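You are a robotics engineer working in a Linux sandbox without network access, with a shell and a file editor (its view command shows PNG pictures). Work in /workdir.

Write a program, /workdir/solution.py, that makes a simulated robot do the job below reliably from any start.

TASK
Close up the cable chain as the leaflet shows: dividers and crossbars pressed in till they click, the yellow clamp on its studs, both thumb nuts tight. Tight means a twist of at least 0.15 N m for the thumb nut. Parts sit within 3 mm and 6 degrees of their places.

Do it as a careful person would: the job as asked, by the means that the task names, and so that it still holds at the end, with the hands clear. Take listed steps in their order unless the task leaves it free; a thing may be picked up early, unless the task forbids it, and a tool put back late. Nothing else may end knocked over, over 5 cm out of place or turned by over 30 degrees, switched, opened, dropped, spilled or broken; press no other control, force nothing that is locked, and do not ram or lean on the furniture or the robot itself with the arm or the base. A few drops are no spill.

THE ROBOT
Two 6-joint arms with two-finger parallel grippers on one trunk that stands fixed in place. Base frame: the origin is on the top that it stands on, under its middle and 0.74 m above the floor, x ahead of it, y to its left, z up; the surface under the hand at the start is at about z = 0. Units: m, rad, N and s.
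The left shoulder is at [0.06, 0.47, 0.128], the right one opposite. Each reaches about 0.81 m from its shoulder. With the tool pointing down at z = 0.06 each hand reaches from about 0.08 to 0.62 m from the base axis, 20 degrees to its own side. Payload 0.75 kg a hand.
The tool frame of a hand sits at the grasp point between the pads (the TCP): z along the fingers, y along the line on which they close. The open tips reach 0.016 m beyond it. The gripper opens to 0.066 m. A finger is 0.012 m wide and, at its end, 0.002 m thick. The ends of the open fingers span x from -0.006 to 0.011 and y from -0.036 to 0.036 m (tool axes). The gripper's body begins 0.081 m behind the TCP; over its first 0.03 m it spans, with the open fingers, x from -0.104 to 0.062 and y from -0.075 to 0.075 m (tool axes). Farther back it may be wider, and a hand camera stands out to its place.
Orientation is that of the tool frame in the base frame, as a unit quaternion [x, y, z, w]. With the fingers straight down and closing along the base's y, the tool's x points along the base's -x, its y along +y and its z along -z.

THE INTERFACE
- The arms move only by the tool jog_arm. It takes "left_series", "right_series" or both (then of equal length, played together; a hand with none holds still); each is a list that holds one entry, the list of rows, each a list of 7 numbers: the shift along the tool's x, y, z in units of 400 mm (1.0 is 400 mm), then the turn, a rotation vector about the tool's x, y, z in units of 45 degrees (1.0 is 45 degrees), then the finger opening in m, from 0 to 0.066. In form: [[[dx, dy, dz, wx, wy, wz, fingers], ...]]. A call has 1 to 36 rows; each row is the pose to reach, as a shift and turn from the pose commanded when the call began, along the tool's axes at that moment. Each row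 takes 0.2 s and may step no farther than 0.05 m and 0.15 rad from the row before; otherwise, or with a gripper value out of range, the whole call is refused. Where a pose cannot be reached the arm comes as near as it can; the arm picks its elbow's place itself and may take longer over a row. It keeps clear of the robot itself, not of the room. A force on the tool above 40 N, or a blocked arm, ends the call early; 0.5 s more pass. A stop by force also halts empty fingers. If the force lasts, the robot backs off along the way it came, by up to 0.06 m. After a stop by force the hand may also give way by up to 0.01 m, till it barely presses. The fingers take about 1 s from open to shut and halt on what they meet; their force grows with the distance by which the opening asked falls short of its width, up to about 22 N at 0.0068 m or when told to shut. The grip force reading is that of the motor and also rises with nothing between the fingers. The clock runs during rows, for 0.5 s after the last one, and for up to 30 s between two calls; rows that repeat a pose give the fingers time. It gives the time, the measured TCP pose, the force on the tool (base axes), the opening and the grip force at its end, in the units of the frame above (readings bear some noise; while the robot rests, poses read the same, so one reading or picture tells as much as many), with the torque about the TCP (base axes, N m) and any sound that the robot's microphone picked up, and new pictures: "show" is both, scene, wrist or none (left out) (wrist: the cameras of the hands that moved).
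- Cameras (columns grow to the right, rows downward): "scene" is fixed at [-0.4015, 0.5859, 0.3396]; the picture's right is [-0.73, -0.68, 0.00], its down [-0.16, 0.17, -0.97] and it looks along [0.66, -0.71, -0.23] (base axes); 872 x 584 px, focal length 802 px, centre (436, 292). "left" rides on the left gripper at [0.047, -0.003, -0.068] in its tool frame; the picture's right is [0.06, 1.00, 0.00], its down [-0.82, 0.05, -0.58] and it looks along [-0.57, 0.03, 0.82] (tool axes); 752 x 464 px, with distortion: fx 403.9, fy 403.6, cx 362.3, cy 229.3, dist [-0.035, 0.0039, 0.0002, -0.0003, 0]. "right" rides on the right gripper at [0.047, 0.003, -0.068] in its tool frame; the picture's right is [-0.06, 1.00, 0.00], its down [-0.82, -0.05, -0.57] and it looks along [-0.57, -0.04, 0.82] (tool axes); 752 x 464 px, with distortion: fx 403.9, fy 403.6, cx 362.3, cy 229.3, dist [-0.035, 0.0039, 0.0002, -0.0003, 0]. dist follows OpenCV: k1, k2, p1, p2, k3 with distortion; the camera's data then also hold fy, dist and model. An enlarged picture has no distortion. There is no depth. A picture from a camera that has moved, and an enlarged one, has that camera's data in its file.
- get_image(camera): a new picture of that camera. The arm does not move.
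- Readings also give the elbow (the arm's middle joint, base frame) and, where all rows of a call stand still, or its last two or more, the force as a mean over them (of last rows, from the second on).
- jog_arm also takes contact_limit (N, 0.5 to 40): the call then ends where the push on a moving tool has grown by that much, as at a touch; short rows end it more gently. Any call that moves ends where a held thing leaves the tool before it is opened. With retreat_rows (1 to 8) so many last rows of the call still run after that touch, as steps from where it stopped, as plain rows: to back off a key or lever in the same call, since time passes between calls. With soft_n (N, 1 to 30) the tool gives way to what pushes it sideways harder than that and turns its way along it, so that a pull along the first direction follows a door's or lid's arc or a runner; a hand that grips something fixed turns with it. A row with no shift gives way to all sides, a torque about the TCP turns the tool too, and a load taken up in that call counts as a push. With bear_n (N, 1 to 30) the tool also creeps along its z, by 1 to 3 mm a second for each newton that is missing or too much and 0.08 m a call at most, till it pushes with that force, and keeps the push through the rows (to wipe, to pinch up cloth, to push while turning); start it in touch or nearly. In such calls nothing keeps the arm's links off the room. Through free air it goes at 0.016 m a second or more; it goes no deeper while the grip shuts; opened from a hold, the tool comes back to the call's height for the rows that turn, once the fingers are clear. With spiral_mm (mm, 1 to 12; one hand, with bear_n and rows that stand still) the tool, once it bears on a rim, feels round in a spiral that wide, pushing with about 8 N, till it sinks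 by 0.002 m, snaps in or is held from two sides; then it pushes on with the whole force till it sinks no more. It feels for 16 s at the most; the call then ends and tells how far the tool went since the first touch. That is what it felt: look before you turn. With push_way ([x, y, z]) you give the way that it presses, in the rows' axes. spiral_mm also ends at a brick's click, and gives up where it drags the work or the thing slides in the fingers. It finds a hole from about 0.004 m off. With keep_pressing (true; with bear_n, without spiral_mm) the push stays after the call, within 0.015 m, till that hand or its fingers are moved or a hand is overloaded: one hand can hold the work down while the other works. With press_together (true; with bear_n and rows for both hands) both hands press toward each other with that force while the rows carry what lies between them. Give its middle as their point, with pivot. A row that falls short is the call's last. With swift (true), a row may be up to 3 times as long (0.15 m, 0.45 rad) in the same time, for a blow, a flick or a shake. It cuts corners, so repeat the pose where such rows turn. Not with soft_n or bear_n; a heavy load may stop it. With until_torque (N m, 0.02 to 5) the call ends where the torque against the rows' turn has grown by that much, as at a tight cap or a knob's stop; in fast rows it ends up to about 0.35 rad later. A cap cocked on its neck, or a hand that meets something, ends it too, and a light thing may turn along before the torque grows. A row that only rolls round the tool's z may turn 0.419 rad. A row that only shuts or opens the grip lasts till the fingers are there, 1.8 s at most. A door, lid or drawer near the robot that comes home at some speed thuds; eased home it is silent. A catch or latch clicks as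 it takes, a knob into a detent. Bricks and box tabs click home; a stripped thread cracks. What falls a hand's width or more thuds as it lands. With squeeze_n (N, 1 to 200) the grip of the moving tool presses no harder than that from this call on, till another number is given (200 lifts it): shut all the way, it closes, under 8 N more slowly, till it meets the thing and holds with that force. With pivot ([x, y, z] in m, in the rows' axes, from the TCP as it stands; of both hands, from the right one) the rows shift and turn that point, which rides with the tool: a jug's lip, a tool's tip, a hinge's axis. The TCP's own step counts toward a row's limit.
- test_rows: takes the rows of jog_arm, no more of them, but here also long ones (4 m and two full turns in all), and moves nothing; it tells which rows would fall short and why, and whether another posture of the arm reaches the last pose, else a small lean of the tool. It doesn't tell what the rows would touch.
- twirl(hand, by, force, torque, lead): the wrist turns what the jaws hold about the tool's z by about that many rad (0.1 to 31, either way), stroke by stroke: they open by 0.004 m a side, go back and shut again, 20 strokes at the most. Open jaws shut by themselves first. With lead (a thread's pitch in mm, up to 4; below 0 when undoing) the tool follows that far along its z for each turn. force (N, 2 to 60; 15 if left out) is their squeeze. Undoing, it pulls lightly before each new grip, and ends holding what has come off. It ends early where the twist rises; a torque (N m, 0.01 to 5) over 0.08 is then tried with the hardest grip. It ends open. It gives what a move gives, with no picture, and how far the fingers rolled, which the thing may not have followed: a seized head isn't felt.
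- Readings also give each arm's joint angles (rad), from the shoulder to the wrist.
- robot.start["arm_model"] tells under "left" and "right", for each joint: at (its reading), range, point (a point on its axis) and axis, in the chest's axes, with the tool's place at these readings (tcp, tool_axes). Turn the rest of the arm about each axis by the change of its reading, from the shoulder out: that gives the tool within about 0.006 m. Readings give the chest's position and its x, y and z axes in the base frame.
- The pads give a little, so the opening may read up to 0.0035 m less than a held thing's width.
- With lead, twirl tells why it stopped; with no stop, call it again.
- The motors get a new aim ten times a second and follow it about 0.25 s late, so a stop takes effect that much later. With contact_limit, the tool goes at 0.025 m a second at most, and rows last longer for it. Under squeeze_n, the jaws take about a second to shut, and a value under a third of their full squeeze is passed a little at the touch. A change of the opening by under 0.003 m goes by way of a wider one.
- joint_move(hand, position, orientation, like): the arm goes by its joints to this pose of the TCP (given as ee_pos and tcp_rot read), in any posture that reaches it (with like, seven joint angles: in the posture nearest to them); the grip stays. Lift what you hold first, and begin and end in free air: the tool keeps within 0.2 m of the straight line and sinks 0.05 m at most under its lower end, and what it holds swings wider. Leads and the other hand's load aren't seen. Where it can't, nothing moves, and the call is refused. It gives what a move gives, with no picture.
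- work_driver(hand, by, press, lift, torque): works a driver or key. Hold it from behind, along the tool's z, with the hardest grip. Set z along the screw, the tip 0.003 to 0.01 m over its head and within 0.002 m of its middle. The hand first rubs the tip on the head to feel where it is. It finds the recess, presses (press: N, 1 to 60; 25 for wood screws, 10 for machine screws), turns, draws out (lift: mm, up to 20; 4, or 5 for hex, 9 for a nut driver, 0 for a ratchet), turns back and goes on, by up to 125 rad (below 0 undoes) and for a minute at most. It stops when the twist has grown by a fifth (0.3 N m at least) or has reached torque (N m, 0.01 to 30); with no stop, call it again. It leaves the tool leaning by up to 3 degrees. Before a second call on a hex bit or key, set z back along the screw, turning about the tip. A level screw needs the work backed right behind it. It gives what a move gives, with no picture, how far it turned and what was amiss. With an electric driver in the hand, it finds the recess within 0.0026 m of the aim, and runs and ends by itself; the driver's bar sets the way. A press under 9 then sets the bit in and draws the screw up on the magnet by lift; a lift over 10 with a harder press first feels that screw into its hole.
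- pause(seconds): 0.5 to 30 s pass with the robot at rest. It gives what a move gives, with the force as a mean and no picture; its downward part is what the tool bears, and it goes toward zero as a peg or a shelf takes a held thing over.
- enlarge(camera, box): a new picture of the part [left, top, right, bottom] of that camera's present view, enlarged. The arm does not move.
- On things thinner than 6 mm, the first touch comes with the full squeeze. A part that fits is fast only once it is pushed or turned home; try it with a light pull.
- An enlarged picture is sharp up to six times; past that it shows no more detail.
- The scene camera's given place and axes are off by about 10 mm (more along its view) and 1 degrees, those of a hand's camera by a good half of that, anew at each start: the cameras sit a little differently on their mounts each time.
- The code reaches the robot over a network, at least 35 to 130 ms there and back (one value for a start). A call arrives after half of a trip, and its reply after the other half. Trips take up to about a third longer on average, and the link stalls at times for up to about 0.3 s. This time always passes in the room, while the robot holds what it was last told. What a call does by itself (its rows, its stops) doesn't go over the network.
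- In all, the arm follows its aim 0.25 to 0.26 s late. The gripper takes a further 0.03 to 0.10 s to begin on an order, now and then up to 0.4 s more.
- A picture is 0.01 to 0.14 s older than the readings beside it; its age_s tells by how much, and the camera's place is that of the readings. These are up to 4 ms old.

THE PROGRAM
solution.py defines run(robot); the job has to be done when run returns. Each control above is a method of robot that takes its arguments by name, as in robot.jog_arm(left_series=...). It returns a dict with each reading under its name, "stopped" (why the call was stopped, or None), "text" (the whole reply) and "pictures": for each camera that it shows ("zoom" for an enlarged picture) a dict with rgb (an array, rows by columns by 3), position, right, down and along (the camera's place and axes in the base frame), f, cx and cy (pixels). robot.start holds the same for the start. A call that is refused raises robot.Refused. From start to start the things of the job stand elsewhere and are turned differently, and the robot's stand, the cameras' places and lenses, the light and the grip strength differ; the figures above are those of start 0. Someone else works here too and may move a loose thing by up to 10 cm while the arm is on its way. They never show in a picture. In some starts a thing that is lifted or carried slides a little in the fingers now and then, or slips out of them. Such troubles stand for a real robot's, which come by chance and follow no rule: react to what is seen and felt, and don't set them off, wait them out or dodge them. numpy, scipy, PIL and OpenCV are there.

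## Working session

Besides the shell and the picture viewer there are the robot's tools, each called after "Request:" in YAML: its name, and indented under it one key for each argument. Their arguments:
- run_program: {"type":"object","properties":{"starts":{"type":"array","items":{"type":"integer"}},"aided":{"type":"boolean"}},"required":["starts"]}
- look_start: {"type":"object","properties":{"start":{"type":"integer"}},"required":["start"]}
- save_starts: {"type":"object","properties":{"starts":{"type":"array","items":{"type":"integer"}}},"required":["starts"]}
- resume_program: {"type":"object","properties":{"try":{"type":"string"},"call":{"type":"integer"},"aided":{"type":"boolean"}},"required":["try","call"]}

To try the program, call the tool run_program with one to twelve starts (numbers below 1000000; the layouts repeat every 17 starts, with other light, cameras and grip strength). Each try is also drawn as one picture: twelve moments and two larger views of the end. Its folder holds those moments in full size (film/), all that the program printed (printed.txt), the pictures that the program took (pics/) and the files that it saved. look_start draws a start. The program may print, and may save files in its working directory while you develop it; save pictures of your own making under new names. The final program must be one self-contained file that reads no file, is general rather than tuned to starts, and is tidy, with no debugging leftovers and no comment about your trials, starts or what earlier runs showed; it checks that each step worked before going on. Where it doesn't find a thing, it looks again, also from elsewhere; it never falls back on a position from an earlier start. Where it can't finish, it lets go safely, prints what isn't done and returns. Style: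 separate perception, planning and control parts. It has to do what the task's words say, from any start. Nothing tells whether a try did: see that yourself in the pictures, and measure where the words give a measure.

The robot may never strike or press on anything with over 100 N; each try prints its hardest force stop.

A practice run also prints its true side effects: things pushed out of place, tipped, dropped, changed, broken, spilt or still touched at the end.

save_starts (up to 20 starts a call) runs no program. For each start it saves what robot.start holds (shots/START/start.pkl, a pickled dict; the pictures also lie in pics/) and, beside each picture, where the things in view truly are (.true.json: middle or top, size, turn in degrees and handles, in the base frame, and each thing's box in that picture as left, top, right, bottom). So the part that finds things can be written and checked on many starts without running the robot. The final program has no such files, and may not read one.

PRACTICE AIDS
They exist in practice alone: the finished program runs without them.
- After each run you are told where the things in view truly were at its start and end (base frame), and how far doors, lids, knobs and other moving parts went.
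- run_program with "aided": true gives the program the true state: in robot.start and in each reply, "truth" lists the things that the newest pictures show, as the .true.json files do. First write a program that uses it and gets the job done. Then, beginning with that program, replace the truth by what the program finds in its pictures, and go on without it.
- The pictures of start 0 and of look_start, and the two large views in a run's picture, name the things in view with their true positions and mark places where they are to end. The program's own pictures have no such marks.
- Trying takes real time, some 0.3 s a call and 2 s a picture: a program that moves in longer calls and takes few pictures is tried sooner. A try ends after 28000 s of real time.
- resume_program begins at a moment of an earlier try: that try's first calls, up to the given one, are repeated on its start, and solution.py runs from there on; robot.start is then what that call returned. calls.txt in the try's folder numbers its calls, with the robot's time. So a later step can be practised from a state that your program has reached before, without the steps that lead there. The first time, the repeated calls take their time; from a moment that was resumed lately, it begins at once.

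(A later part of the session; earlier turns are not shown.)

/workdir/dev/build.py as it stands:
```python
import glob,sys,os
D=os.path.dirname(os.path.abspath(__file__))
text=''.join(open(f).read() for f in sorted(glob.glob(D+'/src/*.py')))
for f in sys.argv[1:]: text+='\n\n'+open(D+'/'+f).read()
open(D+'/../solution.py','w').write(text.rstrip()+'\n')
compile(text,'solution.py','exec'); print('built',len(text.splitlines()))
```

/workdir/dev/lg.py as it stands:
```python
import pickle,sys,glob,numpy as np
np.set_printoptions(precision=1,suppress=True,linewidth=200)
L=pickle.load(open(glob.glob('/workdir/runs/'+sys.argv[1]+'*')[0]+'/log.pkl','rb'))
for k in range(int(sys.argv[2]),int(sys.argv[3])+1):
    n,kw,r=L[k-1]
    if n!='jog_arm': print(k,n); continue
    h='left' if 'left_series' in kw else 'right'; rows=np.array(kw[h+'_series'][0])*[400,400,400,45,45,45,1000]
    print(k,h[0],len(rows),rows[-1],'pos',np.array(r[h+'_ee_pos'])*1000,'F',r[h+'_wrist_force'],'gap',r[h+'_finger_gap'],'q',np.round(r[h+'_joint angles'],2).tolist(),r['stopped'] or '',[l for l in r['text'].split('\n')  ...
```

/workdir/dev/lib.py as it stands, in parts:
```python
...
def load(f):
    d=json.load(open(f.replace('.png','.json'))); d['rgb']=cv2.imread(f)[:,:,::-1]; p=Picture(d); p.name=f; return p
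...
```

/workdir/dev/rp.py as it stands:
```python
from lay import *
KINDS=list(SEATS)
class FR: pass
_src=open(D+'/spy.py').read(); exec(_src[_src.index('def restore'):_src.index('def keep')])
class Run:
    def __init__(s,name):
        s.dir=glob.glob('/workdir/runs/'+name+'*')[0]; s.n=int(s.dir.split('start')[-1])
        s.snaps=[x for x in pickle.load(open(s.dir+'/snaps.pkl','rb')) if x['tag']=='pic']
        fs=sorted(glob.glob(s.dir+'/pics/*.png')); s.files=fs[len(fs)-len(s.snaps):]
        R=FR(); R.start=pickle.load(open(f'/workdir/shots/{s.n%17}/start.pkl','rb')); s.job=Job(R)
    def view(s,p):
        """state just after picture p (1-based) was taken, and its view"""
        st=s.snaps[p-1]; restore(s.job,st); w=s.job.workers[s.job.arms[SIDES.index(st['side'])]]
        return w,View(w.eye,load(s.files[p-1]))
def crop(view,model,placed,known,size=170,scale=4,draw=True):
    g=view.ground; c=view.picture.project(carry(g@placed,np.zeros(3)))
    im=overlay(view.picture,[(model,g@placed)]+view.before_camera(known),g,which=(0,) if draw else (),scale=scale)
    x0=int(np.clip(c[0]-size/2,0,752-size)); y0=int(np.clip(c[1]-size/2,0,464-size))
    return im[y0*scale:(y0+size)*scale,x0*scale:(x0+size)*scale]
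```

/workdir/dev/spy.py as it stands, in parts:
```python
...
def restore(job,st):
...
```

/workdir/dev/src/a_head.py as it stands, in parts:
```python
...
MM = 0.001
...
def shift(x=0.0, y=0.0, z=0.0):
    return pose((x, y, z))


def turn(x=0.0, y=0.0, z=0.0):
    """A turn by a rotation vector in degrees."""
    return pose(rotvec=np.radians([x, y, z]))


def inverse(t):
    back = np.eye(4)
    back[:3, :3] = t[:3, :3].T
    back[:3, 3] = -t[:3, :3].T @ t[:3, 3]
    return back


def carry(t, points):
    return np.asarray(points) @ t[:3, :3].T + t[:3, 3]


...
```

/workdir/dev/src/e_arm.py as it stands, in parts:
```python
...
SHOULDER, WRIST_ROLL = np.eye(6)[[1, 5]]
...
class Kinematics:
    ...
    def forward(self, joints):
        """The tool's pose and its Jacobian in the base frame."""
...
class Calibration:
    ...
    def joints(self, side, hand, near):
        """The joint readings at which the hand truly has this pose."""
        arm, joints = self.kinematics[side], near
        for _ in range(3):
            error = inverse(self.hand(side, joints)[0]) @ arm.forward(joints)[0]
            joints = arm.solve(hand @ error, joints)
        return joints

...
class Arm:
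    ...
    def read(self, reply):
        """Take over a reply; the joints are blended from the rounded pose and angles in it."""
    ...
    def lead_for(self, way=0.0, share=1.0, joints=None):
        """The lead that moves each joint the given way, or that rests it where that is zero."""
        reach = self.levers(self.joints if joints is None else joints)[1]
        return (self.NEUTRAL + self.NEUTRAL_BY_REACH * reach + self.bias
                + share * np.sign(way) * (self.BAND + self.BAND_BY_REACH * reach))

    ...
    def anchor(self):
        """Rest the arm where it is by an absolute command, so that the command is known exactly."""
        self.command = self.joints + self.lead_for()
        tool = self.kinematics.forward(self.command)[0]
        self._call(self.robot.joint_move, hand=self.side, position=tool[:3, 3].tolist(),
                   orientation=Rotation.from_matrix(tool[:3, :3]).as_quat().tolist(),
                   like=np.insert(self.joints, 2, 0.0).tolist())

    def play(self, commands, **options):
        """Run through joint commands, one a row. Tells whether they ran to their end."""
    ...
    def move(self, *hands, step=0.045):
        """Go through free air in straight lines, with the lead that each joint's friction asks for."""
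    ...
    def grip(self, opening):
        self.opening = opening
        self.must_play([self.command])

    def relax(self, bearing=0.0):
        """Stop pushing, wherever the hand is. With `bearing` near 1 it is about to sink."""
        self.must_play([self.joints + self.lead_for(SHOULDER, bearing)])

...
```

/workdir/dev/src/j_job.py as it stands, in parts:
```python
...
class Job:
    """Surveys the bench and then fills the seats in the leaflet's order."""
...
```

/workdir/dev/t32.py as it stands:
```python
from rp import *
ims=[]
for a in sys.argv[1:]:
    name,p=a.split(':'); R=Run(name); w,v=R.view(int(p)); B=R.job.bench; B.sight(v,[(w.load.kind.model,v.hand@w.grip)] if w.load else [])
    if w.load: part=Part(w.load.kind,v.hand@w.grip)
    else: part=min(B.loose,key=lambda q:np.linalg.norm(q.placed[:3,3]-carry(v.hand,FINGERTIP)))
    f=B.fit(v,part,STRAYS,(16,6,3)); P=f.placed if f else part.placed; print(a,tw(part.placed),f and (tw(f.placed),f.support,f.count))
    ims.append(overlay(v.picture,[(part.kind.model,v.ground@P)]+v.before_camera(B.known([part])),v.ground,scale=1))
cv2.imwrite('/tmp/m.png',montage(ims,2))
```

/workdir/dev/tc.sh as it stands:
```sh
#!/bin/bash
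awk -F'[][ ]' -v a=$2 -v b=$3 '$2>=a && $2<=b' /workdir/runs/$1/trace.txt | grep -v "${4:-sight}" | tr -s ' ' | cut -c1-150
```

```bash
cd /workdir/dev; ./tc.sh 039_start204 387 412; python3 lg.py 039_start204 402 408 | cut -c1-210; echo; ./tc.sh 039_start204 163 176;  python3 lg.py 039_start204 170 173 | cut -c1-210; python3 lg.py 039_start208 166 169 | cut -c1-210
```

```text
[387 555s p75] move l off [-0.1 -0.4 -0.1] bias [ 1. 1. 1. -0. -1. 0.]
[387 555s p75] ===== clamp [ 0. -215. 25.]
[388 573s p75] move l off [-0.5 -0.1 -0.3] bias [-1. 1. 1. -0. -2. -2.]
[388 573s p75] approach right cost 8.3 margin 1 final False part [ 55.9 -240.3 7.6] yaw 142>-15 lean -10
[389 578s p75] move r off [-0. -2.1 -1.6] bias [-2. -8. -4. -7. 3. 2.]
[390 578s p76] fit thumb nut 0.84 102 at [ 55.9 -240. 8. ] change [ 0. 0.3 0.4 -0.3 0. 6.5]
[391 579s p76] move r off [ 0.6 -1.5 -2.4] bias [-1. -8. -4. -7. 4. 3.]
[392 579s p77] fit thumb nut 0.77 156 at [ 56.3 -240.2 8.8] change [ 0.3 -0.3 0.8 0.3 -0.5 -0.4]
[393 581s p77] move r off [ 0.1 -1. -2.5] bias [-1. -8. -3. -7. 3. 3.]
[403 591s p77] aim 10 calls [-0.1 -0.5 0.1]
[404 592s p77] sink 7.6 2N tips [ 58.1 -242.5 15.2] F [-2.3 -2.2 13.3]
[405 593s p77] sink 4.4 0N tips [ 58.1 -242.4 15.2] F [-5.4 -3.1 10.6]
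[408 597s p77] ! stopped in row 4 (right hand): the held thing left the tool; the commanded pose is now the None
[409 598s p77] MISHAP right arm stopped in row 4 (right hand): the held thing left the tool; the commanded pose is now the measured one
[409 598s p77] RECOVER
402 r 2 [ 0.5 -0.8  0.1  0.2  0.2 -0.2 25.3] pos [ 413.2 -268.4   37.4] F [-0.9, -0.8, -0.8] gap 0.0251 q [0.43, 0.38, 0.0, 1.71, 0.2, 1.16, -2.21]  []
403 r 2 [-0.6  0.9  0.1 -0.3 -0.1 -0.1 25.3] pos [ 412.3 -268.4   37.8] F [-0.3, -0.4, -0.6] gap 0.0251 q [0.43, 0.38, 0.0, 1.71, 0.2, 1.17, -2.21]  []
404 r 2 [ 2.5  4.1 16.  -1.8 -1.2  0.7 25.3] pos [ 412.  -268.9   34.6] F [-2.3, -2.2, 13.3] gap 0.0251 q [0.43, 0.39, 0.0, 1.71, 0.2, 1.16, -2.21]  []
405 r 2 [ 0.5 -0.9 -1.9  0.3  0.3 -0.2 25.3] pos [ 412.  -268.8   34.6] F [-5.4, -3.1, 10.6] gap 0.0246 q [0.43, 0.39, 0.0, 1.71, 0.2, 1.16, -2.21]  []
406 r 1 [-0.8 -1.5 -8.   0.9  0.6 -0.2 25.3] pos [ 412.1 -268.8   34.6] F [-1.1, -0.4, 4.7] gap 0.0246 q [0.43, 0.39, 0.0, 1.71, 0.2, 1.17, -2.21]  []
407 r 1 [0. 0. 0. 0. 0. 0. 0.] pos [ 412.4 -267.9   34.7] F [-2.1, -0.9, 2.5] gap 0.0224 q [0.43, 0.39, 0.0, 1.71, 0.2, 1.16, -2.21]  []
408 r 4 [ -5.2  -3.4 -32.2   1.5   0.9  -0.3   0. ] pos [ 413.4 -267.9   48.1] F [2.0, 0.4, 4.3] gap 0.0 q [0.43, 0.37, 0.0, 1.7, 0.19, 1.2, -2.2] stopped in row 4 (right hand): the held thing left the tool; th

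[163 246s p37] move r off [ 0.6 -0.6 -1. ] bias [ 1. -1. -1. -2. 1. 1.]
[163 246s p37] ===== crossbar [ 0. -150. 50.]
[164 254s p37] move r off [-0.7 1.1 0.2] bias [-1. -0. -1. -2. 1. 1.]
[164 254s p37] approach left cost 3.9 margin 6 final False part [-95.3 255.8 8. ] yaw -93>0 lean 0
[165 257s p37] move l off [ 0.1 0.8 -0.3] bias [ 0. -0. -2. -1. 1. 0.]
[166 257s p38] fit crossbar 0.82 226 at [-95. 256. 8.5] change [ 0.3 0.3 0.5 1.6 -0.6 0.7]
[167 259s p38] move l off [0.7 0.6 0.3] bias [ 2. 0. -2. -1. 2. 2.]
[168 259s p39] fit crossbar 0.77 334 at [-95.2 254.8 8.3] change [-0.1 -1.2 -0.2 1.4 -0.3 -0.1]
[169 261s p39] move l off [ 1. -0. 0.5] bias [ 2. 1. -2. -1. 2. 2.]
[172 264s p39] move l off [-0.2 -0.4 -0.1] bias [ 2. 0. -1. -1. 1. 2.]
[172 264s p39] picked gap 21.1 [-0.6 0. 1.4 0. -0. 0. ]
[172 264s p39] lay_down
[173 266s p39] ! stopped in row 7 (left hand): the held thing left the tool; the commanded pose is now the None
[174 267s p39] MISHAP left arm stopped in row 7 (left hand): the held thing left the tool; the commanded pose is now the measured one
[174 267s p39] RECOVER
170 l 1 [-1.1  3.  -4.1 -0.5 -0.6 -0.1 33.8] pos [265.2 252.4  25. ] F [-3.4, 5.5, -1.2] gap 0.034 q [0.88, 0.09, 0.0, 2.2, -0.12, 0.92, -0.73]  []
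171 l 1 [0. 0. 0. 0. 0. 0. 0.] pos [265.5 252.4  25.2] F [-1.3, 2.2, -0.3] gap 0.0211 q [0.88, 0.09, 0.0, 2.2, -0.13, 0.92, -0.73]  []
172 l 4 [  1.4   3.1 -28.2  -1.   -0.8  -0.3   0. ] pos [265.6 252.3  45. ] F [-0.2, 0.0, -6.2] gap 0.0211 q [0.88, 0.05, 0.0, 2.17, -0.12, 1.0, -0.74]  []
173 l 21 [-234.5  -56.7  -19.6    3.4   -3.   -93.1    0. ] pos [255.1 216.9 105.4] F [5.2, -8.0, 0.7] gap 0.0 q [0.98, 0.01, 0.0, 1.99, -0.11, 1.23, -0.41] stopped in row 7 (left hand): the held thing left the
166 l 1 [-1.   3.3 -3.9 -0.7 -0.4  0.3 33.8] pos [308.6 377.1  27.4] F [-1.0, 0.4, 0.6] gap 0.0339 q [0.35, -0.04, 0.0, 2.36, 0.01, 0.84, -1.2]  []
167 l 1 [0. 0. 0. 0. 0. 0. 0.] pos [308.7 377.2  27.4] F [-2.7, 1.5, 1.4] gap 0.0208 q [0.35, -0.04, 0.0, 2.36, 0.01, 0.84, -1.2]  []
168 l 4 [ -1.    3.  -27.1  -1.3  -0.5  -0.    0. ] pos [308.8 376.9  46.4] F [-0.1, -1.4, -6.6] gap 0.0208 q [0.35, -0.09, 0.0, 2.33, 0.01, 0.92, -1.2]  []
169 l 21 [-302.5 -136.4    6.    -0.4    1.7  -91.9    0. ] pos [297.9 340.8 110.3] F [4.6, -2.7, 0.9] gap 0.0 q [0.49, -0.19, 0.0, 2.19, 0.01, 1.16, -0.86] stopped in row 7 (left hand): the held thing left the
```

```bash
cd /workdir/dev; ./tc.sh 039_start204 440 620 "sight\|move\|RECOVER\|=====\|NONE" | grep -v "MISHAP right" | cut -c1-130 | head -48; python3 t32.py 039_start204:77 039_start204:85
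```

```text
[440 630s p83] fit thumb nut 0.76 53 at [ 56.1 -240. 8.2] change [ 1.1 -0. 0.2 -0. 0.1 7.6]
[440 630s p83] fit thumb nut 0.70 49 at [ 56.1 -240. 10.6] change [ 1.1 -0. -8.4 -0. -0.2 6.6]
[440 630s p83] approach right cost 8.7 margin 3 final True part [ 56.1 -240. 8.2] yaw 128>75 lean -20
[442 663s p84] fit thumb nut 0.82 90 at [ 56. -240.1 8.4] change [-0.1 -0. 0.2 -0.4 0.1 5.5]
[444 665s p85] fit thumb nut 0.79 156 at [ 56.1 -239.8 8.6] change [ 0.2 0.2 0.2 0.4 -0.3 -0. ]
[455 677s p85] aim 10 calls [ 0.7 -1.5 0. ]
[456 678s p85] sink 12.0 2N tips [ 58.8 -245.3 12.7] F [-3.1 -1.2 3.6]
[457 679s p85] sink 2.2 0N tips [ 58.9 -245.5 10.8] F [-0.8 -0.5 4.4]
[460 683s p85] ! stopped in row 4 (right hand): the held thing left the tool; the commanded pose is now the None
[465 688s p85] SEARCH thumb nut [ 60.1 -246.4 28.1]
[467 691s p86] fit thumb nut 0.72 53 at [ 56. -240. 8.] change [ 1. -0. -0. -0. 0. 1.4]
[467 691s p86] fit thumb nut 0.70 54 at [ 56. -240.1 10.2] change [ 1. -0.1 -8.8 -0.3 -0.2 12.4]
[467 691s p86] approach right cost 9.9 margin 1 final True part [ 56. -240. 8.] yaw 121>75 lean -20
[469 725s p87] fit thumb nut 0.89 98 at [ 56.1 -240.2 8.7] change [ 0.1 -0.2 0.7 0.1 -0. 11.4]
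[471 726s p88] fit thumb nut 0.80 162 at [ 56.1 -240.1 8.5] change [ 0. 0.1 -0.2 -0.1 -0.1 0.2]
[473 729s p88] aim 1 calls [ 0. -0.3 -0. ]
[474 730s p88] sink 10.6 2N tips [ 57.7 -243.8 14.7] F [-6.3 -4.8 9.6]
[475 731s p88] sink 4.1 0N tips [ 57.9 -243.8 14.6] F [-3.3 -2. 8.3]
[477 733s p88] MISHAP missed the thumb nut
[478 734s p88] ! stopped (right hand): the held thing left the tool; the commanded pose is now the measured None
[481 738s p88] approach right cost 10.0 margin 1 final True part [ 56.1 -240.1 8.5] yaw 133>75 lean -30
[483 769s p89] fit thumb nut 0.79 92 at [ 56.3 -240.4 8.8] change [ 0.1 -0.3 0.3 0.1 0. 0.8]
[485 771s p90] fit thumb nut 0.80 161 at [ 56.2 -240.2 8.8] change [-0. 0.2 -0. -0.1 0.1 -0.8]
[488 774s p90] aim 2 calls [ 0.3 -0.2 -0. ]
[489 776s p90] sink 16.6 2N tips [ 56.8 -241.8 10.9] F [1.3 1.1 7.7]
[490 776s p90] sink 4.0 0N tips [ 57.3 -242. 9.1] F [-1.4 -0.7 5.4]
[493 780s p90] ! stopped in row 4 (right hand): the held thing left the tool; the commanded pose is now the None
[498 785s p90] SEARCH thumb nut [ 57.8 -241.3 28. ]
[500 790s p91] fit thumb nut 0.76 55 at [ 56. -240.1 7.8] change [ 1. -0.1 -0.2 -0. 0. 6.6]
[500 790s p91] fit thumb nut 0.77 54 at [ 55.9 -240. 9.3] change [ 0.9 -0. -9.7 0.1 0. 13.6]
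[500 790s p91] approach right cost 10.0 margin 1 final True part [ 55.9 -240. 9.3] yaw 119>75 lean -20
[502 823s p92] fit thumb nut 0.86 101 at [ 56.2 -240.3 8.8] change [ 0.2 -0.3 -0.5 0. 0. 0.1]
[504 825s p93] fit thumb nut 0.82 168 at [ 56.2 -240.2 8.7] change [ 0.1 0.1 -0.1 -0.3 -0.1 -0.7]
[507 829s p93] aim 2 calls [ 0.1 0. -0. ]
[508 830s p93] sink 11.4 2N tips [ 57.7 -242.7 15.4] F [ 0.6 -1.5 7.8]
[509 831s p93] sink 4.7 0N tips [ 58.1 -243.3 12. ] F [-2.1 -2.6 2.5]
[512 834s p93] ! stopped in row 4 (right hand): the held thing left the tool; the commanded pose is now the None
[517 839s p93] SEARCH thumb nut [ 57.2 -243.6 29.4]
[519 843s p94] fit thumb nut 0.76 53 at [ 56. -240.1 8. ] change [ 1. -0.1 -0. -0. 0.1 8.2]
[519 843s p94] fit thumb nut 0.75 52 at [ 56. -240. 9.6] change [ 1. -0. -9.4 -0.1 0.1 11.9]
[519 843s p94] approach right cost 8.9 margin 3 final True part [ 56. -240.1 8. ] yaw 128>105 lean -20
[521 876s p95] fit thumb nut 0.84 94 at [ 56.1 -240.3 8.8] change [ 0.1 -0.2 0.8 -0.1 0. 5.5]
[523 878s p96] fit thumb nut 0.79 156 at [ 56.2 -240.2 8.8] change [ 0.1 0. 0. 0.1 -0.1 -0.6]
[534 890s p96] aim 10 calls [ 0.6 -1. 0.2]
[535 891s p96] sink 13.2 2N tips [ 59. -246.2 11.9] F [ 3.9 -2. 5.5]
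[538 894s p96] ! stopped in row 4 (right hand): the held thing left the tool; the commanded pose is now the None
[543 899s p96] SEARCH thumb nut [ 60.4 -246.4 28.1]
[545 902s p97] fit thumb nut 0.71 52 at [ 56. -240.1 7.9] change [ 1. -0.1 -0.1 -0.1 0.1 7.5]
039_start204:77 [  55.89 -239.96    8.04   -0.2     0.35   13.43] (array([  56.28, -240.12,    8.79,    0.12,   -0.07,   13.09]), np.float64(0.7685634666852844), np.int64(155))
039_start204:85 [  55.99 -240.08    8.43   -0.38    0.15   13.11] (array([  56.26, -240.04,    8.71,    0.02,   -0.09,   13.23]), np.float64(0.7931521460049795), np.int64(156))
```

View /tmp/m.png

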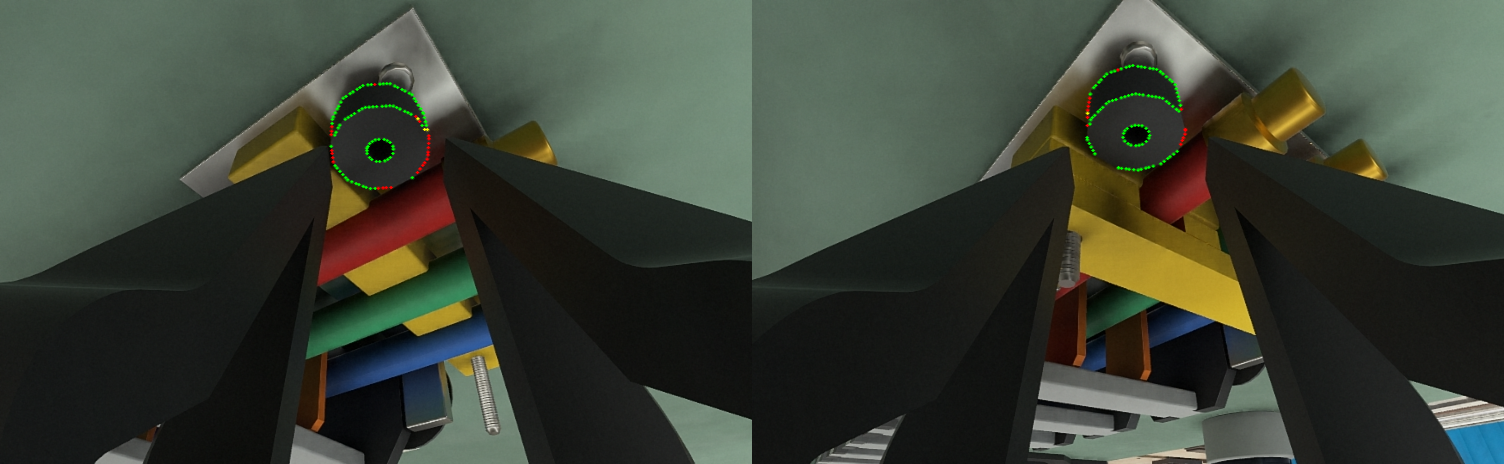

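```bash
cd /workdir/dev; cat > res.py <<'E'
def resume(robot,run,call):
    import glob
    snaps=[s for s in pickle.load(open(glob.glob('/workdir/runs/'+run+'*')[0]+'/snaps.pkl','rb')) if s['call']<=call]
    st=pickle.load(open('/workdir/shots/0/start.pkl','rb'))
    now=robot.start
    robot.start={**st,**{k:v for k,v in now.items() if k!='pictures'}}
    job=Job(robot); restore(job,snaps[-1])
    for a in job.arms:
        c=a.clicks; a.read(now); a.clicks=c; a.opening=0.0 if now[a.side+'_finger_force']>5 else max(a.gap,0.0); a.anchor()
    return job
def true_of(robot,job,side,name):
    r=robot.get_image(camera=side)
    return [(carry(inverse(job.calibration.station),np.array(t['centre']))*1000,t['yaw'],t['tilt']) for t in r.get('truth',[]) if name in t['name']]
E
cat > e12.py <<'E'
def go(robot):
    job=resume(robot,'039_start204',490); a=job.arms[1]; w=job.workers[a]
    def show(tag): print(tag,'tips',a.fingertips*1000,'gap %.1f'%(a.gap*1000),'F',np.array(a.reply['right_wrist_force']),'M',np.array(a.reply['right_moment'])*100,[t for t in true_of(robot,job,'right','nut') if t[0][1]<-200])
    show('start'); a.grip(0); show('shut')
    tips=shift(56*MM,-240*MM); H=a.hand
    for ang in (5,10,15,-10,0):
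        a.move(tips@turn(z=ang)@inverse(tips)@H); show('twist %d'%ang)
    for k in range(8):
        a.play([a.command-0.007*SHOULDER]*2); show('pull %d'%k)
        if a.stopped: break
E
python3 build.py spy.py res.py e12.py
```

```text
built 2263
```

Request:
resume_program:
  try: "039_start204"
  call: 490
  aided: true

```text
start 204: the program ran to its end; ended at 795 s after 31 calls; force stops 0; side effects: duct nut2 is still touched; picture: runs/040_start204/film.png
truly, at the start (base frame, m): hose clamp middle [0.254, -0.441, 0.009], turned -126.0 degrees; hose divider middle [0.205, 0.085, 0.026], turned 0.0 degrees; hose divider middle [0.205, 0.041, 0.026], turned 0.0 degrees; hose divider middle [0.205, -0.003, 0.026], turned 0.0 degrees; hose divider middle [0.205, -0.047, 0.026], turned 0.0 degrees; hose divider middle [0.205, -0.091, 0.026], turned 0.0 degrees; hose divider middle [0.205, -0.135, 0.026], turned 0.0 degrees; crossbar middle [0.136, 0.229, 0.004], turned 34.0 degrees; crossbar middle [0.216, 0.307, 0.012], turned 2.0 degrees; crossbar middle [0.26, 0.23, 0.009], turned -2.0 degrees; crossbar middle [0.352, 0.308, 0.012], turned -1.0 degrees; crossbar middle [0.43, 0.242, 0.009], turned 2.0 degrees; thumb nut middle [0.453, -0.04, 0.008], turned 101.0 degrees; thumb nut middle [0.411, -0.265, 0.009], turned -167.0 degrees; cable chain leaflet middle [0.596, -0.009, 0.133], turned -87.0 degrees
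truly, at the end (base frame, m): hose clamp middle [0.355, -0.24, 0.025], turned -89.0 degrees; hose divider middle [0.372, 0.065, 0.023], turned -90.0 degrees; hose divider middle [0.338, 0.065, 0.023], turned 90.0 degrees; hose divider middle [0.338, -0.175, 0.023], turned -90.0 degrees; hose divider middle [0.372, -0.055, 0.023], turned 90.0 degrees; hose divider middle [0.338, -0.055, 0.023], turned 90.0 degrees; hose divider middle [0.372, -0.175, 0.023], turned 90.0 degrees; crossbar middle [0.355, -0.115, 0.05], turned -90.0 degrees; crossbar middle [0.355, 0.065, 0.05], turned -90.0 degrees; crossbar middle [0.355, 0.005, 0.05], turned -90.0 degrees; crossbar middle [0.355, -0.055, 0.05], turned 90.0 degrees; crossbar middle [0.355, -0.175, 0.05], turned -90.0 degrees; thumb nut middle [0.453, -0.04, 0.008], turned 101.0 degrees; thumb nut middle [0.411, -0.265, 0.009], turned -167.0 degrees; cable chain leaflet middle [0.596, -0.009, 0.133], turned -87.0 degrees
start tips [  56.9 -241.8    8.2] gap 25.1 F [ 2.7  0.8 -0.2] M [ 6. 15.  5.] [(array([  49.3, -239.1,    7.7]), -167.0, 0)]
shut tips [  57.2 -241.6    8.3] gap 23.0 F [ 2.3 -0.6  0.8] M [ 8. 17.  5.] [(array([  49.3, -239.1,    7.7]), -167.0, 0)]
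twist 5 tips [  57.5 -241.9    8.2] gap 23.0 F [-10.2  -3.3   0.7] M [ 19. -13. -31.] [(array([  49.3, -239.1,    7.7]), -167.0, 0)]
twist 10 tips [  59.1 -242.7    8.2] gap 22.4 F [-7.4 -4.2  0.1] M [ 27.  -5. -40.] [(array([  49.3, -239.1,    7.7]), -167.0, 0)]
twist 15 tips [  60.6 -243.6    8.3] gap 22.4 F [-8.  -5.9  1.2] M [ 55.  -9. -61.] [(array([  49.3, -239.1,    7.7]), -167.0, 0)]
twist -10 tips [  60.4 -247.     8. ] gap 21.3 F [13.4 -2.8 -1.6] M [-18.  10.  40.] [(array([  49.3, -239.1,    7.7]), -167.0, 0)]
twist 0 tips [  62.  -247.5    8.3] gap 20.0 F [-3.3 -9.   1. ] M [ -2. -29. -29.] [(array([  49.3, -239.1,    7.7]), -167.0, 0)]
pull 0 tips [  62.1 -247.4    8.4] gap 20.0 F [-4.1 -7.3  0.3] M [  0. -29. -25.] [(array([  49.3, -239.1,    7.7]), -167.0, 0)]
pull 1 tips [  62.1 -247.4    8.3] gap 20.0 F [ 2.2 -7.6 -0.5] M [  1.  -6. -15.] [(array([  49.3, -239.1,    7.7]), -167.0, 0)]
pull 2 tips [  62.1 -247.4    8.3] gap 20.0 F [ 2.3 -6.  -3.7] M [  3. -31. -25.] [(array([  49.3, -239.1,    7.7]), -167.0, 0)]
pull 3 tips [  62.1 -247.4    8.3] gap 20.0 F [ 4.  -5.6 -5.6] M [  1. -29. -23.] [(array([  49.3, -239.1,    7.7]), -167.0, 0)]
pull 4 tips [  62.1 -247.4    8.3] gap 20.0 F [ 8.8 -4.3 -6.7] M [ 1. 15. -7.] [(array([  49.3, -239.1,    7.7]), -167.0, 0)]
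pull 5 tips [  62.1 -247.3    8.2] gap 20.0 F [12.5 -5.3 -7.1] M [-11.  15.   3.] [(array([  49.3, -239.1,    7.7]), -167.0, 0)]
pull 6 tips [  62.1 -247.3    8.3] gap 20.0 F [ 13.   -2.2 -12.8] M [-3. 10.  0.] [(array([  49.3, -239.1,    7.7]), -167.0, 0)]
pull 7 tips [  62.1 -247.3    8.3] gap 20.0 F [ 13.5  -3.5 -11.3] M [-3. 10. -2.] [(array([  49.3, -239.1,    7.7]), -167.0, 0)]
calls 31 pics 15 cpu 0
```

```bash
cd /workdir/dev; cat > e12.py <<'E'
def go(robot):
    job=resume(robot,'039_start204',490); a=job.arms[1]; w=job.workers[a]
    def show(tag): print(tag,'tips',a.fingertips*1000,'gap %.1f'%(a.gap*1000),'F',np.array(a.reply['right_wrist_force']),[np.r_[t[0],t[1:]] for t in true_of(robot,job,'right','nut') if t[0][1]<-200],a.stopped and a.stopped[:50])
    K=np.array([110.,270,225,60,60,40])
    a.grip(0); show('shut'); q0=a.joints.copy()
    for name,f in (('down',(0,0,-1)),('+y',(0,1,0)),('-x',(-1,0,0)),('-y',(0,-1,0)),('+x',(1,0,0)),('up',(0,0,1))):
        for F in (15,28):
            J=a.kinematics.forward(a.joints)[1][:3]; tau=J.T@np.array(f,float)*F
            c=a.joints+a.lead_for(tau,0.5)+tau/K
            a.play([(a.command+c)/2,c,c,c]); show('%s %d'%(name,F))
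        a.relax()
        if a.gap<.01: break
E
python3 build.py spy.py res.py e12.py
```

```text
built 2265
```

Request:
resume_program:
  try: "039_start204"
  call: 490
  aided: true

```text
start 204: the program ran to its end; ended at 798 s after 27 calls; force stops 2, the hardest at 51 N; side effects: none; picture: runs/041_start204/film.png
truly, at the start (base frame, m): hose clamp middle [0.254, -0.441, 0.009], turned -126.0 degrees; hose divider middle [0.205, 0.085, 0.026], turned 0.0 degrees; hose divider middle [0.205, 0.041, 0.026], turned 0.0 degrees; hose divider middle [0.205, -0.003, 0.026], turned 0.0 degrees; hose divider middle [0.205, -0.047, 0.026], turned 0.0 degrees; hose divider middle [0.205, -0.091, 0.026], turned 0.0 degrees; hose divider middle [0.205, -0.135, 0.026], turned 0.0 degrees; crossbar middle [0.136, 0.229, 0.004], turned 34.0 degrees; crossbar middle [0.216, 0.307, 0.012], turned 2.0 degrees; crossbar middle [0.26, 0.23, 0.009], turned -2.0 degrees; crossbar middle [0.352, 0.308, 0.012], turned -1.0 degrees; crossbar middle [0.43, 0.242, 0.009], turned 2.0 degrees; thumb nut middle [0.453, -0.04, 0.008], turned 101.0 degrees; thumb nut middle [0.411, -0.265, 0.009], turned -167.0 degrees; cable chain leaflet middle [0.596, -0.009, 0.133], turned -87.0 degrees
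truly, at the end (base frame, m): hose clamp middle [0.354, -0.24, 0.025], turned -89.0 degrees; hose divider middle [0.372, 0.065, 0.023], turned -90.0 degrees; hose divider middle [0.338, 0.065, 0.023], turned 90.0 degrees; hose divider middle [0.338, -0.175, 0.023], turned -90.0 degrees; hose divider middle [0.372, -0.055, 0.023], turned 90.0 degrees; hose divider middle [0.338, -0.055, 0.023], turned 90.0 degrees; hose divider middle [0.372, -0.175, 0.023], turned 90.0 degrees; crossbar middle [0.355, -0.115, 0.05], turned -90.0 degrees; crossbar middle [0.355, 0.065, 0.05], turned -90.0 degrees; crossbar middle [0.355, 0.005, 0.05], turned -90.0 degrees; crossbar middle [0.355, -0.055, 0.05], turned 90.0 degrees; crossbar middle [0.355, -0.175, 0.05], turned -90.0 degrees; thumb nut middle [0.411, -0.265, 0.009], turned -167.0 degrees; cable chain leaflet middle [0.596, -0.009, 0.133], turned -87.0 degrees
shut tips [  57.2 -241.6    8.2] gap 23.0 F [ 1.7  0.9 -0.5] [array([  49.3, -239.1,    7.7, -167. ,    0. ])] None
down 15 tips [  57.4 -241.6    6.1] gap 23.0 F [-2.1  0.2 13.5] [array([  49.3, -239.1,    7.7, -167. ,    0. ])] None
down 28 tips [  57.4 -241.6    5.8] gap 23.0 F [ 2.1 -0.5 33.8] [array([  49.3, -239.1,    7.7, -167. ,    0. ])] None
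+y 15 tips [  57.3 -241.8    5.8] gap 23.0 F [ -3.3 -23.7  -0.1] [array([  49.3, -239.1,    7.7, -167. ,    0. ])] None
+y 28 tips [  56.9 -241.1    5.9] gap 23.0 F [ 1.8 -1.  -0.4] [array([  49.3, -239.1,    7.7, -167. ,    0. ])] stopped in row 4 (right hand): the force on the to
-x 15 tips [  56.5 -241.6    6.1] gap 23.0 F [28.9  1.4 -0.4] [array([  49.3, -239.1,    7.7, -167. ,    0. ])] None
-x 28 tips [  56.8 -241.2    6. ] gap 23.0 F [-1.3 -0.6 -0.4] [array([  49.3, -239.1,    7.7, -167. ,    0. ])] stopped in row 3 (right hand): the force on the to
-y 15 tips [  57.2 -241.1    6.1] gap 23.0 F [ 2.1 20.1 -0.5] [array([  49.3, -239.1,    7.7, -167. ,    0. ])] None
-y 28 tips [  68.7 -279.7    2.8] gap 0.0 F [ 0.9  0.1 -1.1] [array([  49.3, -239.1,    7.7, -167. ,    0. ])] stopped in row 4 (right hand): the held thing left
calls 27 pics 9 cpu 0
```

```bash
cd /workdir/dev; wc -l src/*.py; cat build.py; cat src/j_job.py
```

```text
    83 src/a_head.py
   102 src/b_solid.py
    90 src/c_models.py
   263 src/d_vision.py
   371 src/e_arm.py
   190 src/f_find.py
   250 src/g_bench.py
   301 src/h_plan.py
   244 src/i_skill.py
   256 src/j_job.py
  2150 total
import glob,sys,os
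D=os.path.dirname(os.path.abspath(__file__))
text=''.join(open(f).read() for f in sorted(glob.glob(D+'/src/*.py')))
for f in sys.argv[1:]: text+='\n\n'+open(D+'/'+f).read()
open(D+'/../solution.py','w').write(text.rstrip()+'\n')
compile(text,'solution.py','exec'); print('built',len(text.splitlines()))


# ======================================================================================
# The job
# ======================================================================================

# Fingertip places (mm), headings and leans of the left hand in the base frame, mirrored for the
# right one: where it looks at the bench from, and where it waits.
OUTLOOKS = [(330, 270, 250, 90, 20), (380, 330, 250, -20, 15), (170, 100, 230, 0, 20),
            (310, 340, 250, -90, 20), (220, 230, 250, -135, 20), (340, 130, 190, -180, 15)]
PARKING = (300, 420, 220, -45, 0)
SEARCH_GRID = [(x * MM, y * MM, 0.0) for x in (90, 230, 370, 510) for y in range(-520, 521, 130)]
BEHIND_CHAIN = np.array([0.085, -0.08, 0.0])
SEARCH_STOPS = 80
TRIES = 8


class Job:
    """Surveys the bench and then fills the seats in the leaflet's order."""

    def __init__(self, robot):
        start = robot.start
        self.calibration = Calibration({
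            side: Kinematics(start['arm_model'][side], start['chest position']) for side in SIDES})
        self.bench = Bench(self.calibration)
        self.arms = [Arm(robot, side, self.calibration) for side in SIDES]
        self.planner = Planner(self.bench, self.arms)
        self.workers = {arm: Worker(arm, self.bench, self.planner) for arm in self.arms}
        self.busy, self.clicks_before = None, 0
        self.open_seats = {kind: list(seats) for kind, seats in SEATS.items()}

    def mirrored(self, arm, x, y, z, yaw, lean):
        side = 1 if arm.side == 'left' else -1
        return inverse(self.calibration.station) @ downward(x * MM, side * y * MM, z * MM, side * yaw, lean)

    def park(self):
        if self.busy:
            self.busy.travel(self.mirrored(self.busy.arm, *PARKING))
            self.busy = None

    def use(self, arm):
        """The arm's worker, once the other arm is out of the way."""
        if self.busy is not self.workers[arm]:
            self.park()
            self.busy = self.workers[arm]
        return self.busy

    def tour(self, arm):
        """Look around with one hand until its camera and the station are known."""
        eye, views = self.workers[arm].eye, []
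        for offset in ((0, 0, 0, 0, 0), (-30, -30, -20, 15, -10), (-50, 20, 10, -20, -5)):
            for outlook in OUTLOOKS:
                arm.move(self.mirrored(arm, *np.add(outlook, offset)))
                views.append(eye.shoot())
            arm.move(self.mirrored(arm, *PARKING))
            if eye.find_mount(views[-6::3]) and self.bench.find_station(views[-6:]):
                return views
        raise Mishap('the cable chain was not found')

    def survey(self):
        left, right = self.arms
        left.anchor()
        right.anchor()
        right.move(self.mirrored(right, *PARKING))
        views = self.tour(left) + self.tour(right)
        self.bench.find_leaflet(views)
        for kind in SEATS:
            self.bench.discover(views, kind)

    def search(self, kind, stops):
        """Look for a missing part from place to place, beginning where it was lost."""
        near = self.bench.last_lost.get(kind, BEHIND_CHAIN) * (1, 1, 0)
        grid = sorted(carry(inverse(self.calibration.station), SEARCH_GRID),
                      key=lambda point: np.linalg.norm(point - near))
        missing = self.bench.missing(kind)
        self.bench.unsought.discard(kind)
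        for point, yaw in list(itertools.product([near, *grid], (180, 45)))[:stops]:
            if lookout := self.planner.lookout(point, yaw):
                worker = self.use(lookout[0])
                worker.arm.opening = WIDE_OPEN
                worker.travel(lookout[1])
                self.bench.discover([worker.look()], kind, anyhow=True)
                if self.bench.missing(kind) < missing:
                    return

    def take_stock(self, kind):
        """Look for a part that has just gone missing, and everywhere if no other one is left."""
        if not self.bench.of(kind):
            self.search(kind, SEARCH_STOPS)
        elif kind in self.bench.unsought and self.bench.missing(kind) > 0:
            self.search(kind, 4)
        if not self.bench.of(kind):
            raise Mishap(f'a {kind.name} was not found')

    def free(self, part):
        """Drag a part that the fingers cannot get around into the open."""
        for _ in range(2):
            arm, hand, way = self.planner.freeing(part)
            worker, before = self.use(arm), part.placed
            worker.look_at(part, hand, 0.04)
            if part.kind.alike(before, part.placed, 3 * MM, 8):
                worker.drag(hand, way, part)
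                return worker.inspect(part)

    def fetch(self, parts, plan_for):
        """Take up one of the parts, planning anew as long as it is not where it was seen."""
        for _ in range(6):
            plan = plan_for(parts)
            if plan is None:
                self.free(parts[0])
            elif (worker := self.use(plan.arm)).approach(plan):
                worker.pick(plan)
                return worker, plan
        raise Mishap(f'the {parts[0].kind.name} cannot be taken')

    def candidates(self, kind):
        """The loose parts to choose from: one that lies in the chain has to be taken first."""
        parts = self.bench.of(kind)
        return [part for part in parts if abs(part.placed[0, 3]) < 0.06
                and -0.25 < part.placed[1, 3] < 0.2] or parts

    def deliver(self, kind, seat):
        """Bring a part into the mouth of a seat, by way of the rack if need be."""
        for part in self.planner.in_the_way(kind, seat):
            worker, plan = self.fetch([part], self.planner.set_aside)
            worker.lay_down(plan.goal)
        for _ in range(5):
            worker, plan = self.fetch(self.candidates(kind),
                                      lambda parts: self.planner.delivery(parts, seat))
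            if plan.final:
                worker.insert(plan.goal)
                if kind is DIVIDERS and not self.has_clicked():
                    worker.press()
                part = worker.release()
                if kind is CLAMPS:
                    part.placed = seat
                if kind is not NUTS and not self.has_clicked():
                    worker.inspect(part)
                return part
            worker.lay_down(plan.goal)
        raise Mishap(f'the {kind.name} cannot be brought to its place')

    def clicks(self):
        return sum(arm.clicks for arm in self.arms)

    def has_clicked(self):
        """Whether a part has snapped in, and stayed in, since the work on this seat began."""
        return self.clicks() > self.clicks_before

    @staticmethod
    def in_mouth(part, seat):
        """Whether a part needs nothing more than to be pressed or screwed home."""
        lowered = shift(z=-np.clip((part.placed - seat)[2, 3], 0, part.kind.engaged)) @ part.placed
        return not part.stuck and part.kind.alike(lowered, seat, 3 * MM, 8)

    def is_home(self, part, seat):
        if part.kind in CLICKING:
            return self.has_clicked()
        return part.kind.alike(part.placed, seat, 2.5 * MM, 4)

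    def press_home(self, part, seat):
        """Press on a part in the mouth of its seat, in the middle and then toward its ends."""
        kind = part.kind
        for along in (0.0, 0.7, -0.7):
            if self.is_home(part, seat):
                return
            if not self.in_mouth(part, seat):
                raise Mishap(f'the {kind.name} is not in its place')
            point = carry(seat, (0, along * kind.radius * (kind is not DIVIDERS), kind.model.high[2]))
            point[2] += max(0.0, (part.placed - seat)[2, 3])
            yaw = heading(seat) + kind.holds[0][3]
            if touching := self.planner.touching(point, (yaw, yaw + 180), part):
                worker = self.use(touching[0])
                worker.press_on(touching[1], part)
                if not self.has_clicked():
                    worker.inspect(part)
        if not self.is_home(part, seat):
            part.stuck = True
            raise Mishap(f'the {kind.name} does not go home')

    def screw_home(self, nut, seat):
        arm, start, stroke = self.planner.strokes(seat[:3, 3] + (0, 0, 4 * MM))
        worker = self.use(arm)
        worker.screw(nut, start, stroke)
        nut.placed = seat
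        worker.inspect(nut)
        if not self.is_home(nut, seat):
            raise Mishap('the nut is not down on the clamp')

    def fit_part(self, kind, seat):
        """Put one part in its seat and make it fast."""
        self.take_stock(kind)
        begun = [part for part in self.bench.of(kind) if self.in_mouth(part, seat)]
        part = begun[0] if begun else self.deliver(kind, seat)
        (self.screw_home if kind is NUTS else self.press_home)(part, seat)
        part.placed = seat
        self.bench.loose.remove(part)
        self.bench.fitted.append(part)

    def recover(self):
        """After a mishap: put down what is still held, open the fingers and lift the hand."""
        worker = self.busy
        if worker is None:
            return
        arm, part = worker.arm, worker.load
        if worker.holds_load:
            try:
                _, goal = self.planner.putting(arm, worker.grip, part.kind, self.planner.spots(part.kind))
                if goal is not None:
                    return worker.lay_down(goal)
            except Mishap as mishap:
                print(mishap)
        if worker.load:
            self.bench.lose(part, arm.fingertips)
            worker.load = None
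        arm.anchor()
        arm.grip(min(max(arm.opening, arm.gap + 2 * RELEASE_MARGINS[-1]), WIDE_OPEN))
        arm.unwind()
        if arm.fingertips[2] < TRAVEL_HEIGHT - 5 * MM:
            worker.rise(TRAVEL_HEIGHT - arm.fingertips[2])

    def fill(self, kind, seat):
        """Fill one seat, trying again after mishaps. Tells whether that succeeded."""
        self.clicks_before = self.clicks()
        for _ in range(TRIES):
            try:
                self.fit_part(kind, seat)
                return True
            except Mishap as mishap:
                print(mishap)
            try:
                self.recover()
            except Mishap as mishap:
                print(mishap)
        return False

    def work(self):
        self.survey()
        for kind, seats in self.open_seats.items():
            seats[:] = [seat for seat in seats if not self.fill(kind, seat)]
            if seats:
                break

    def report(self):
        undone = [f'{len(seats)} {kind.name}(s)' for kind, seats in self.open_seats.items() if seats]
        print('Not fitted: ' + ', '.join(undone) + '.' if undone else 'The cable chain is closed up.')


def run(robot):
    job = Job(robot)
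    try:
        job.work()
        job.park()
    except Mishap as mishap:
        print(mishap)
    job.report()
```

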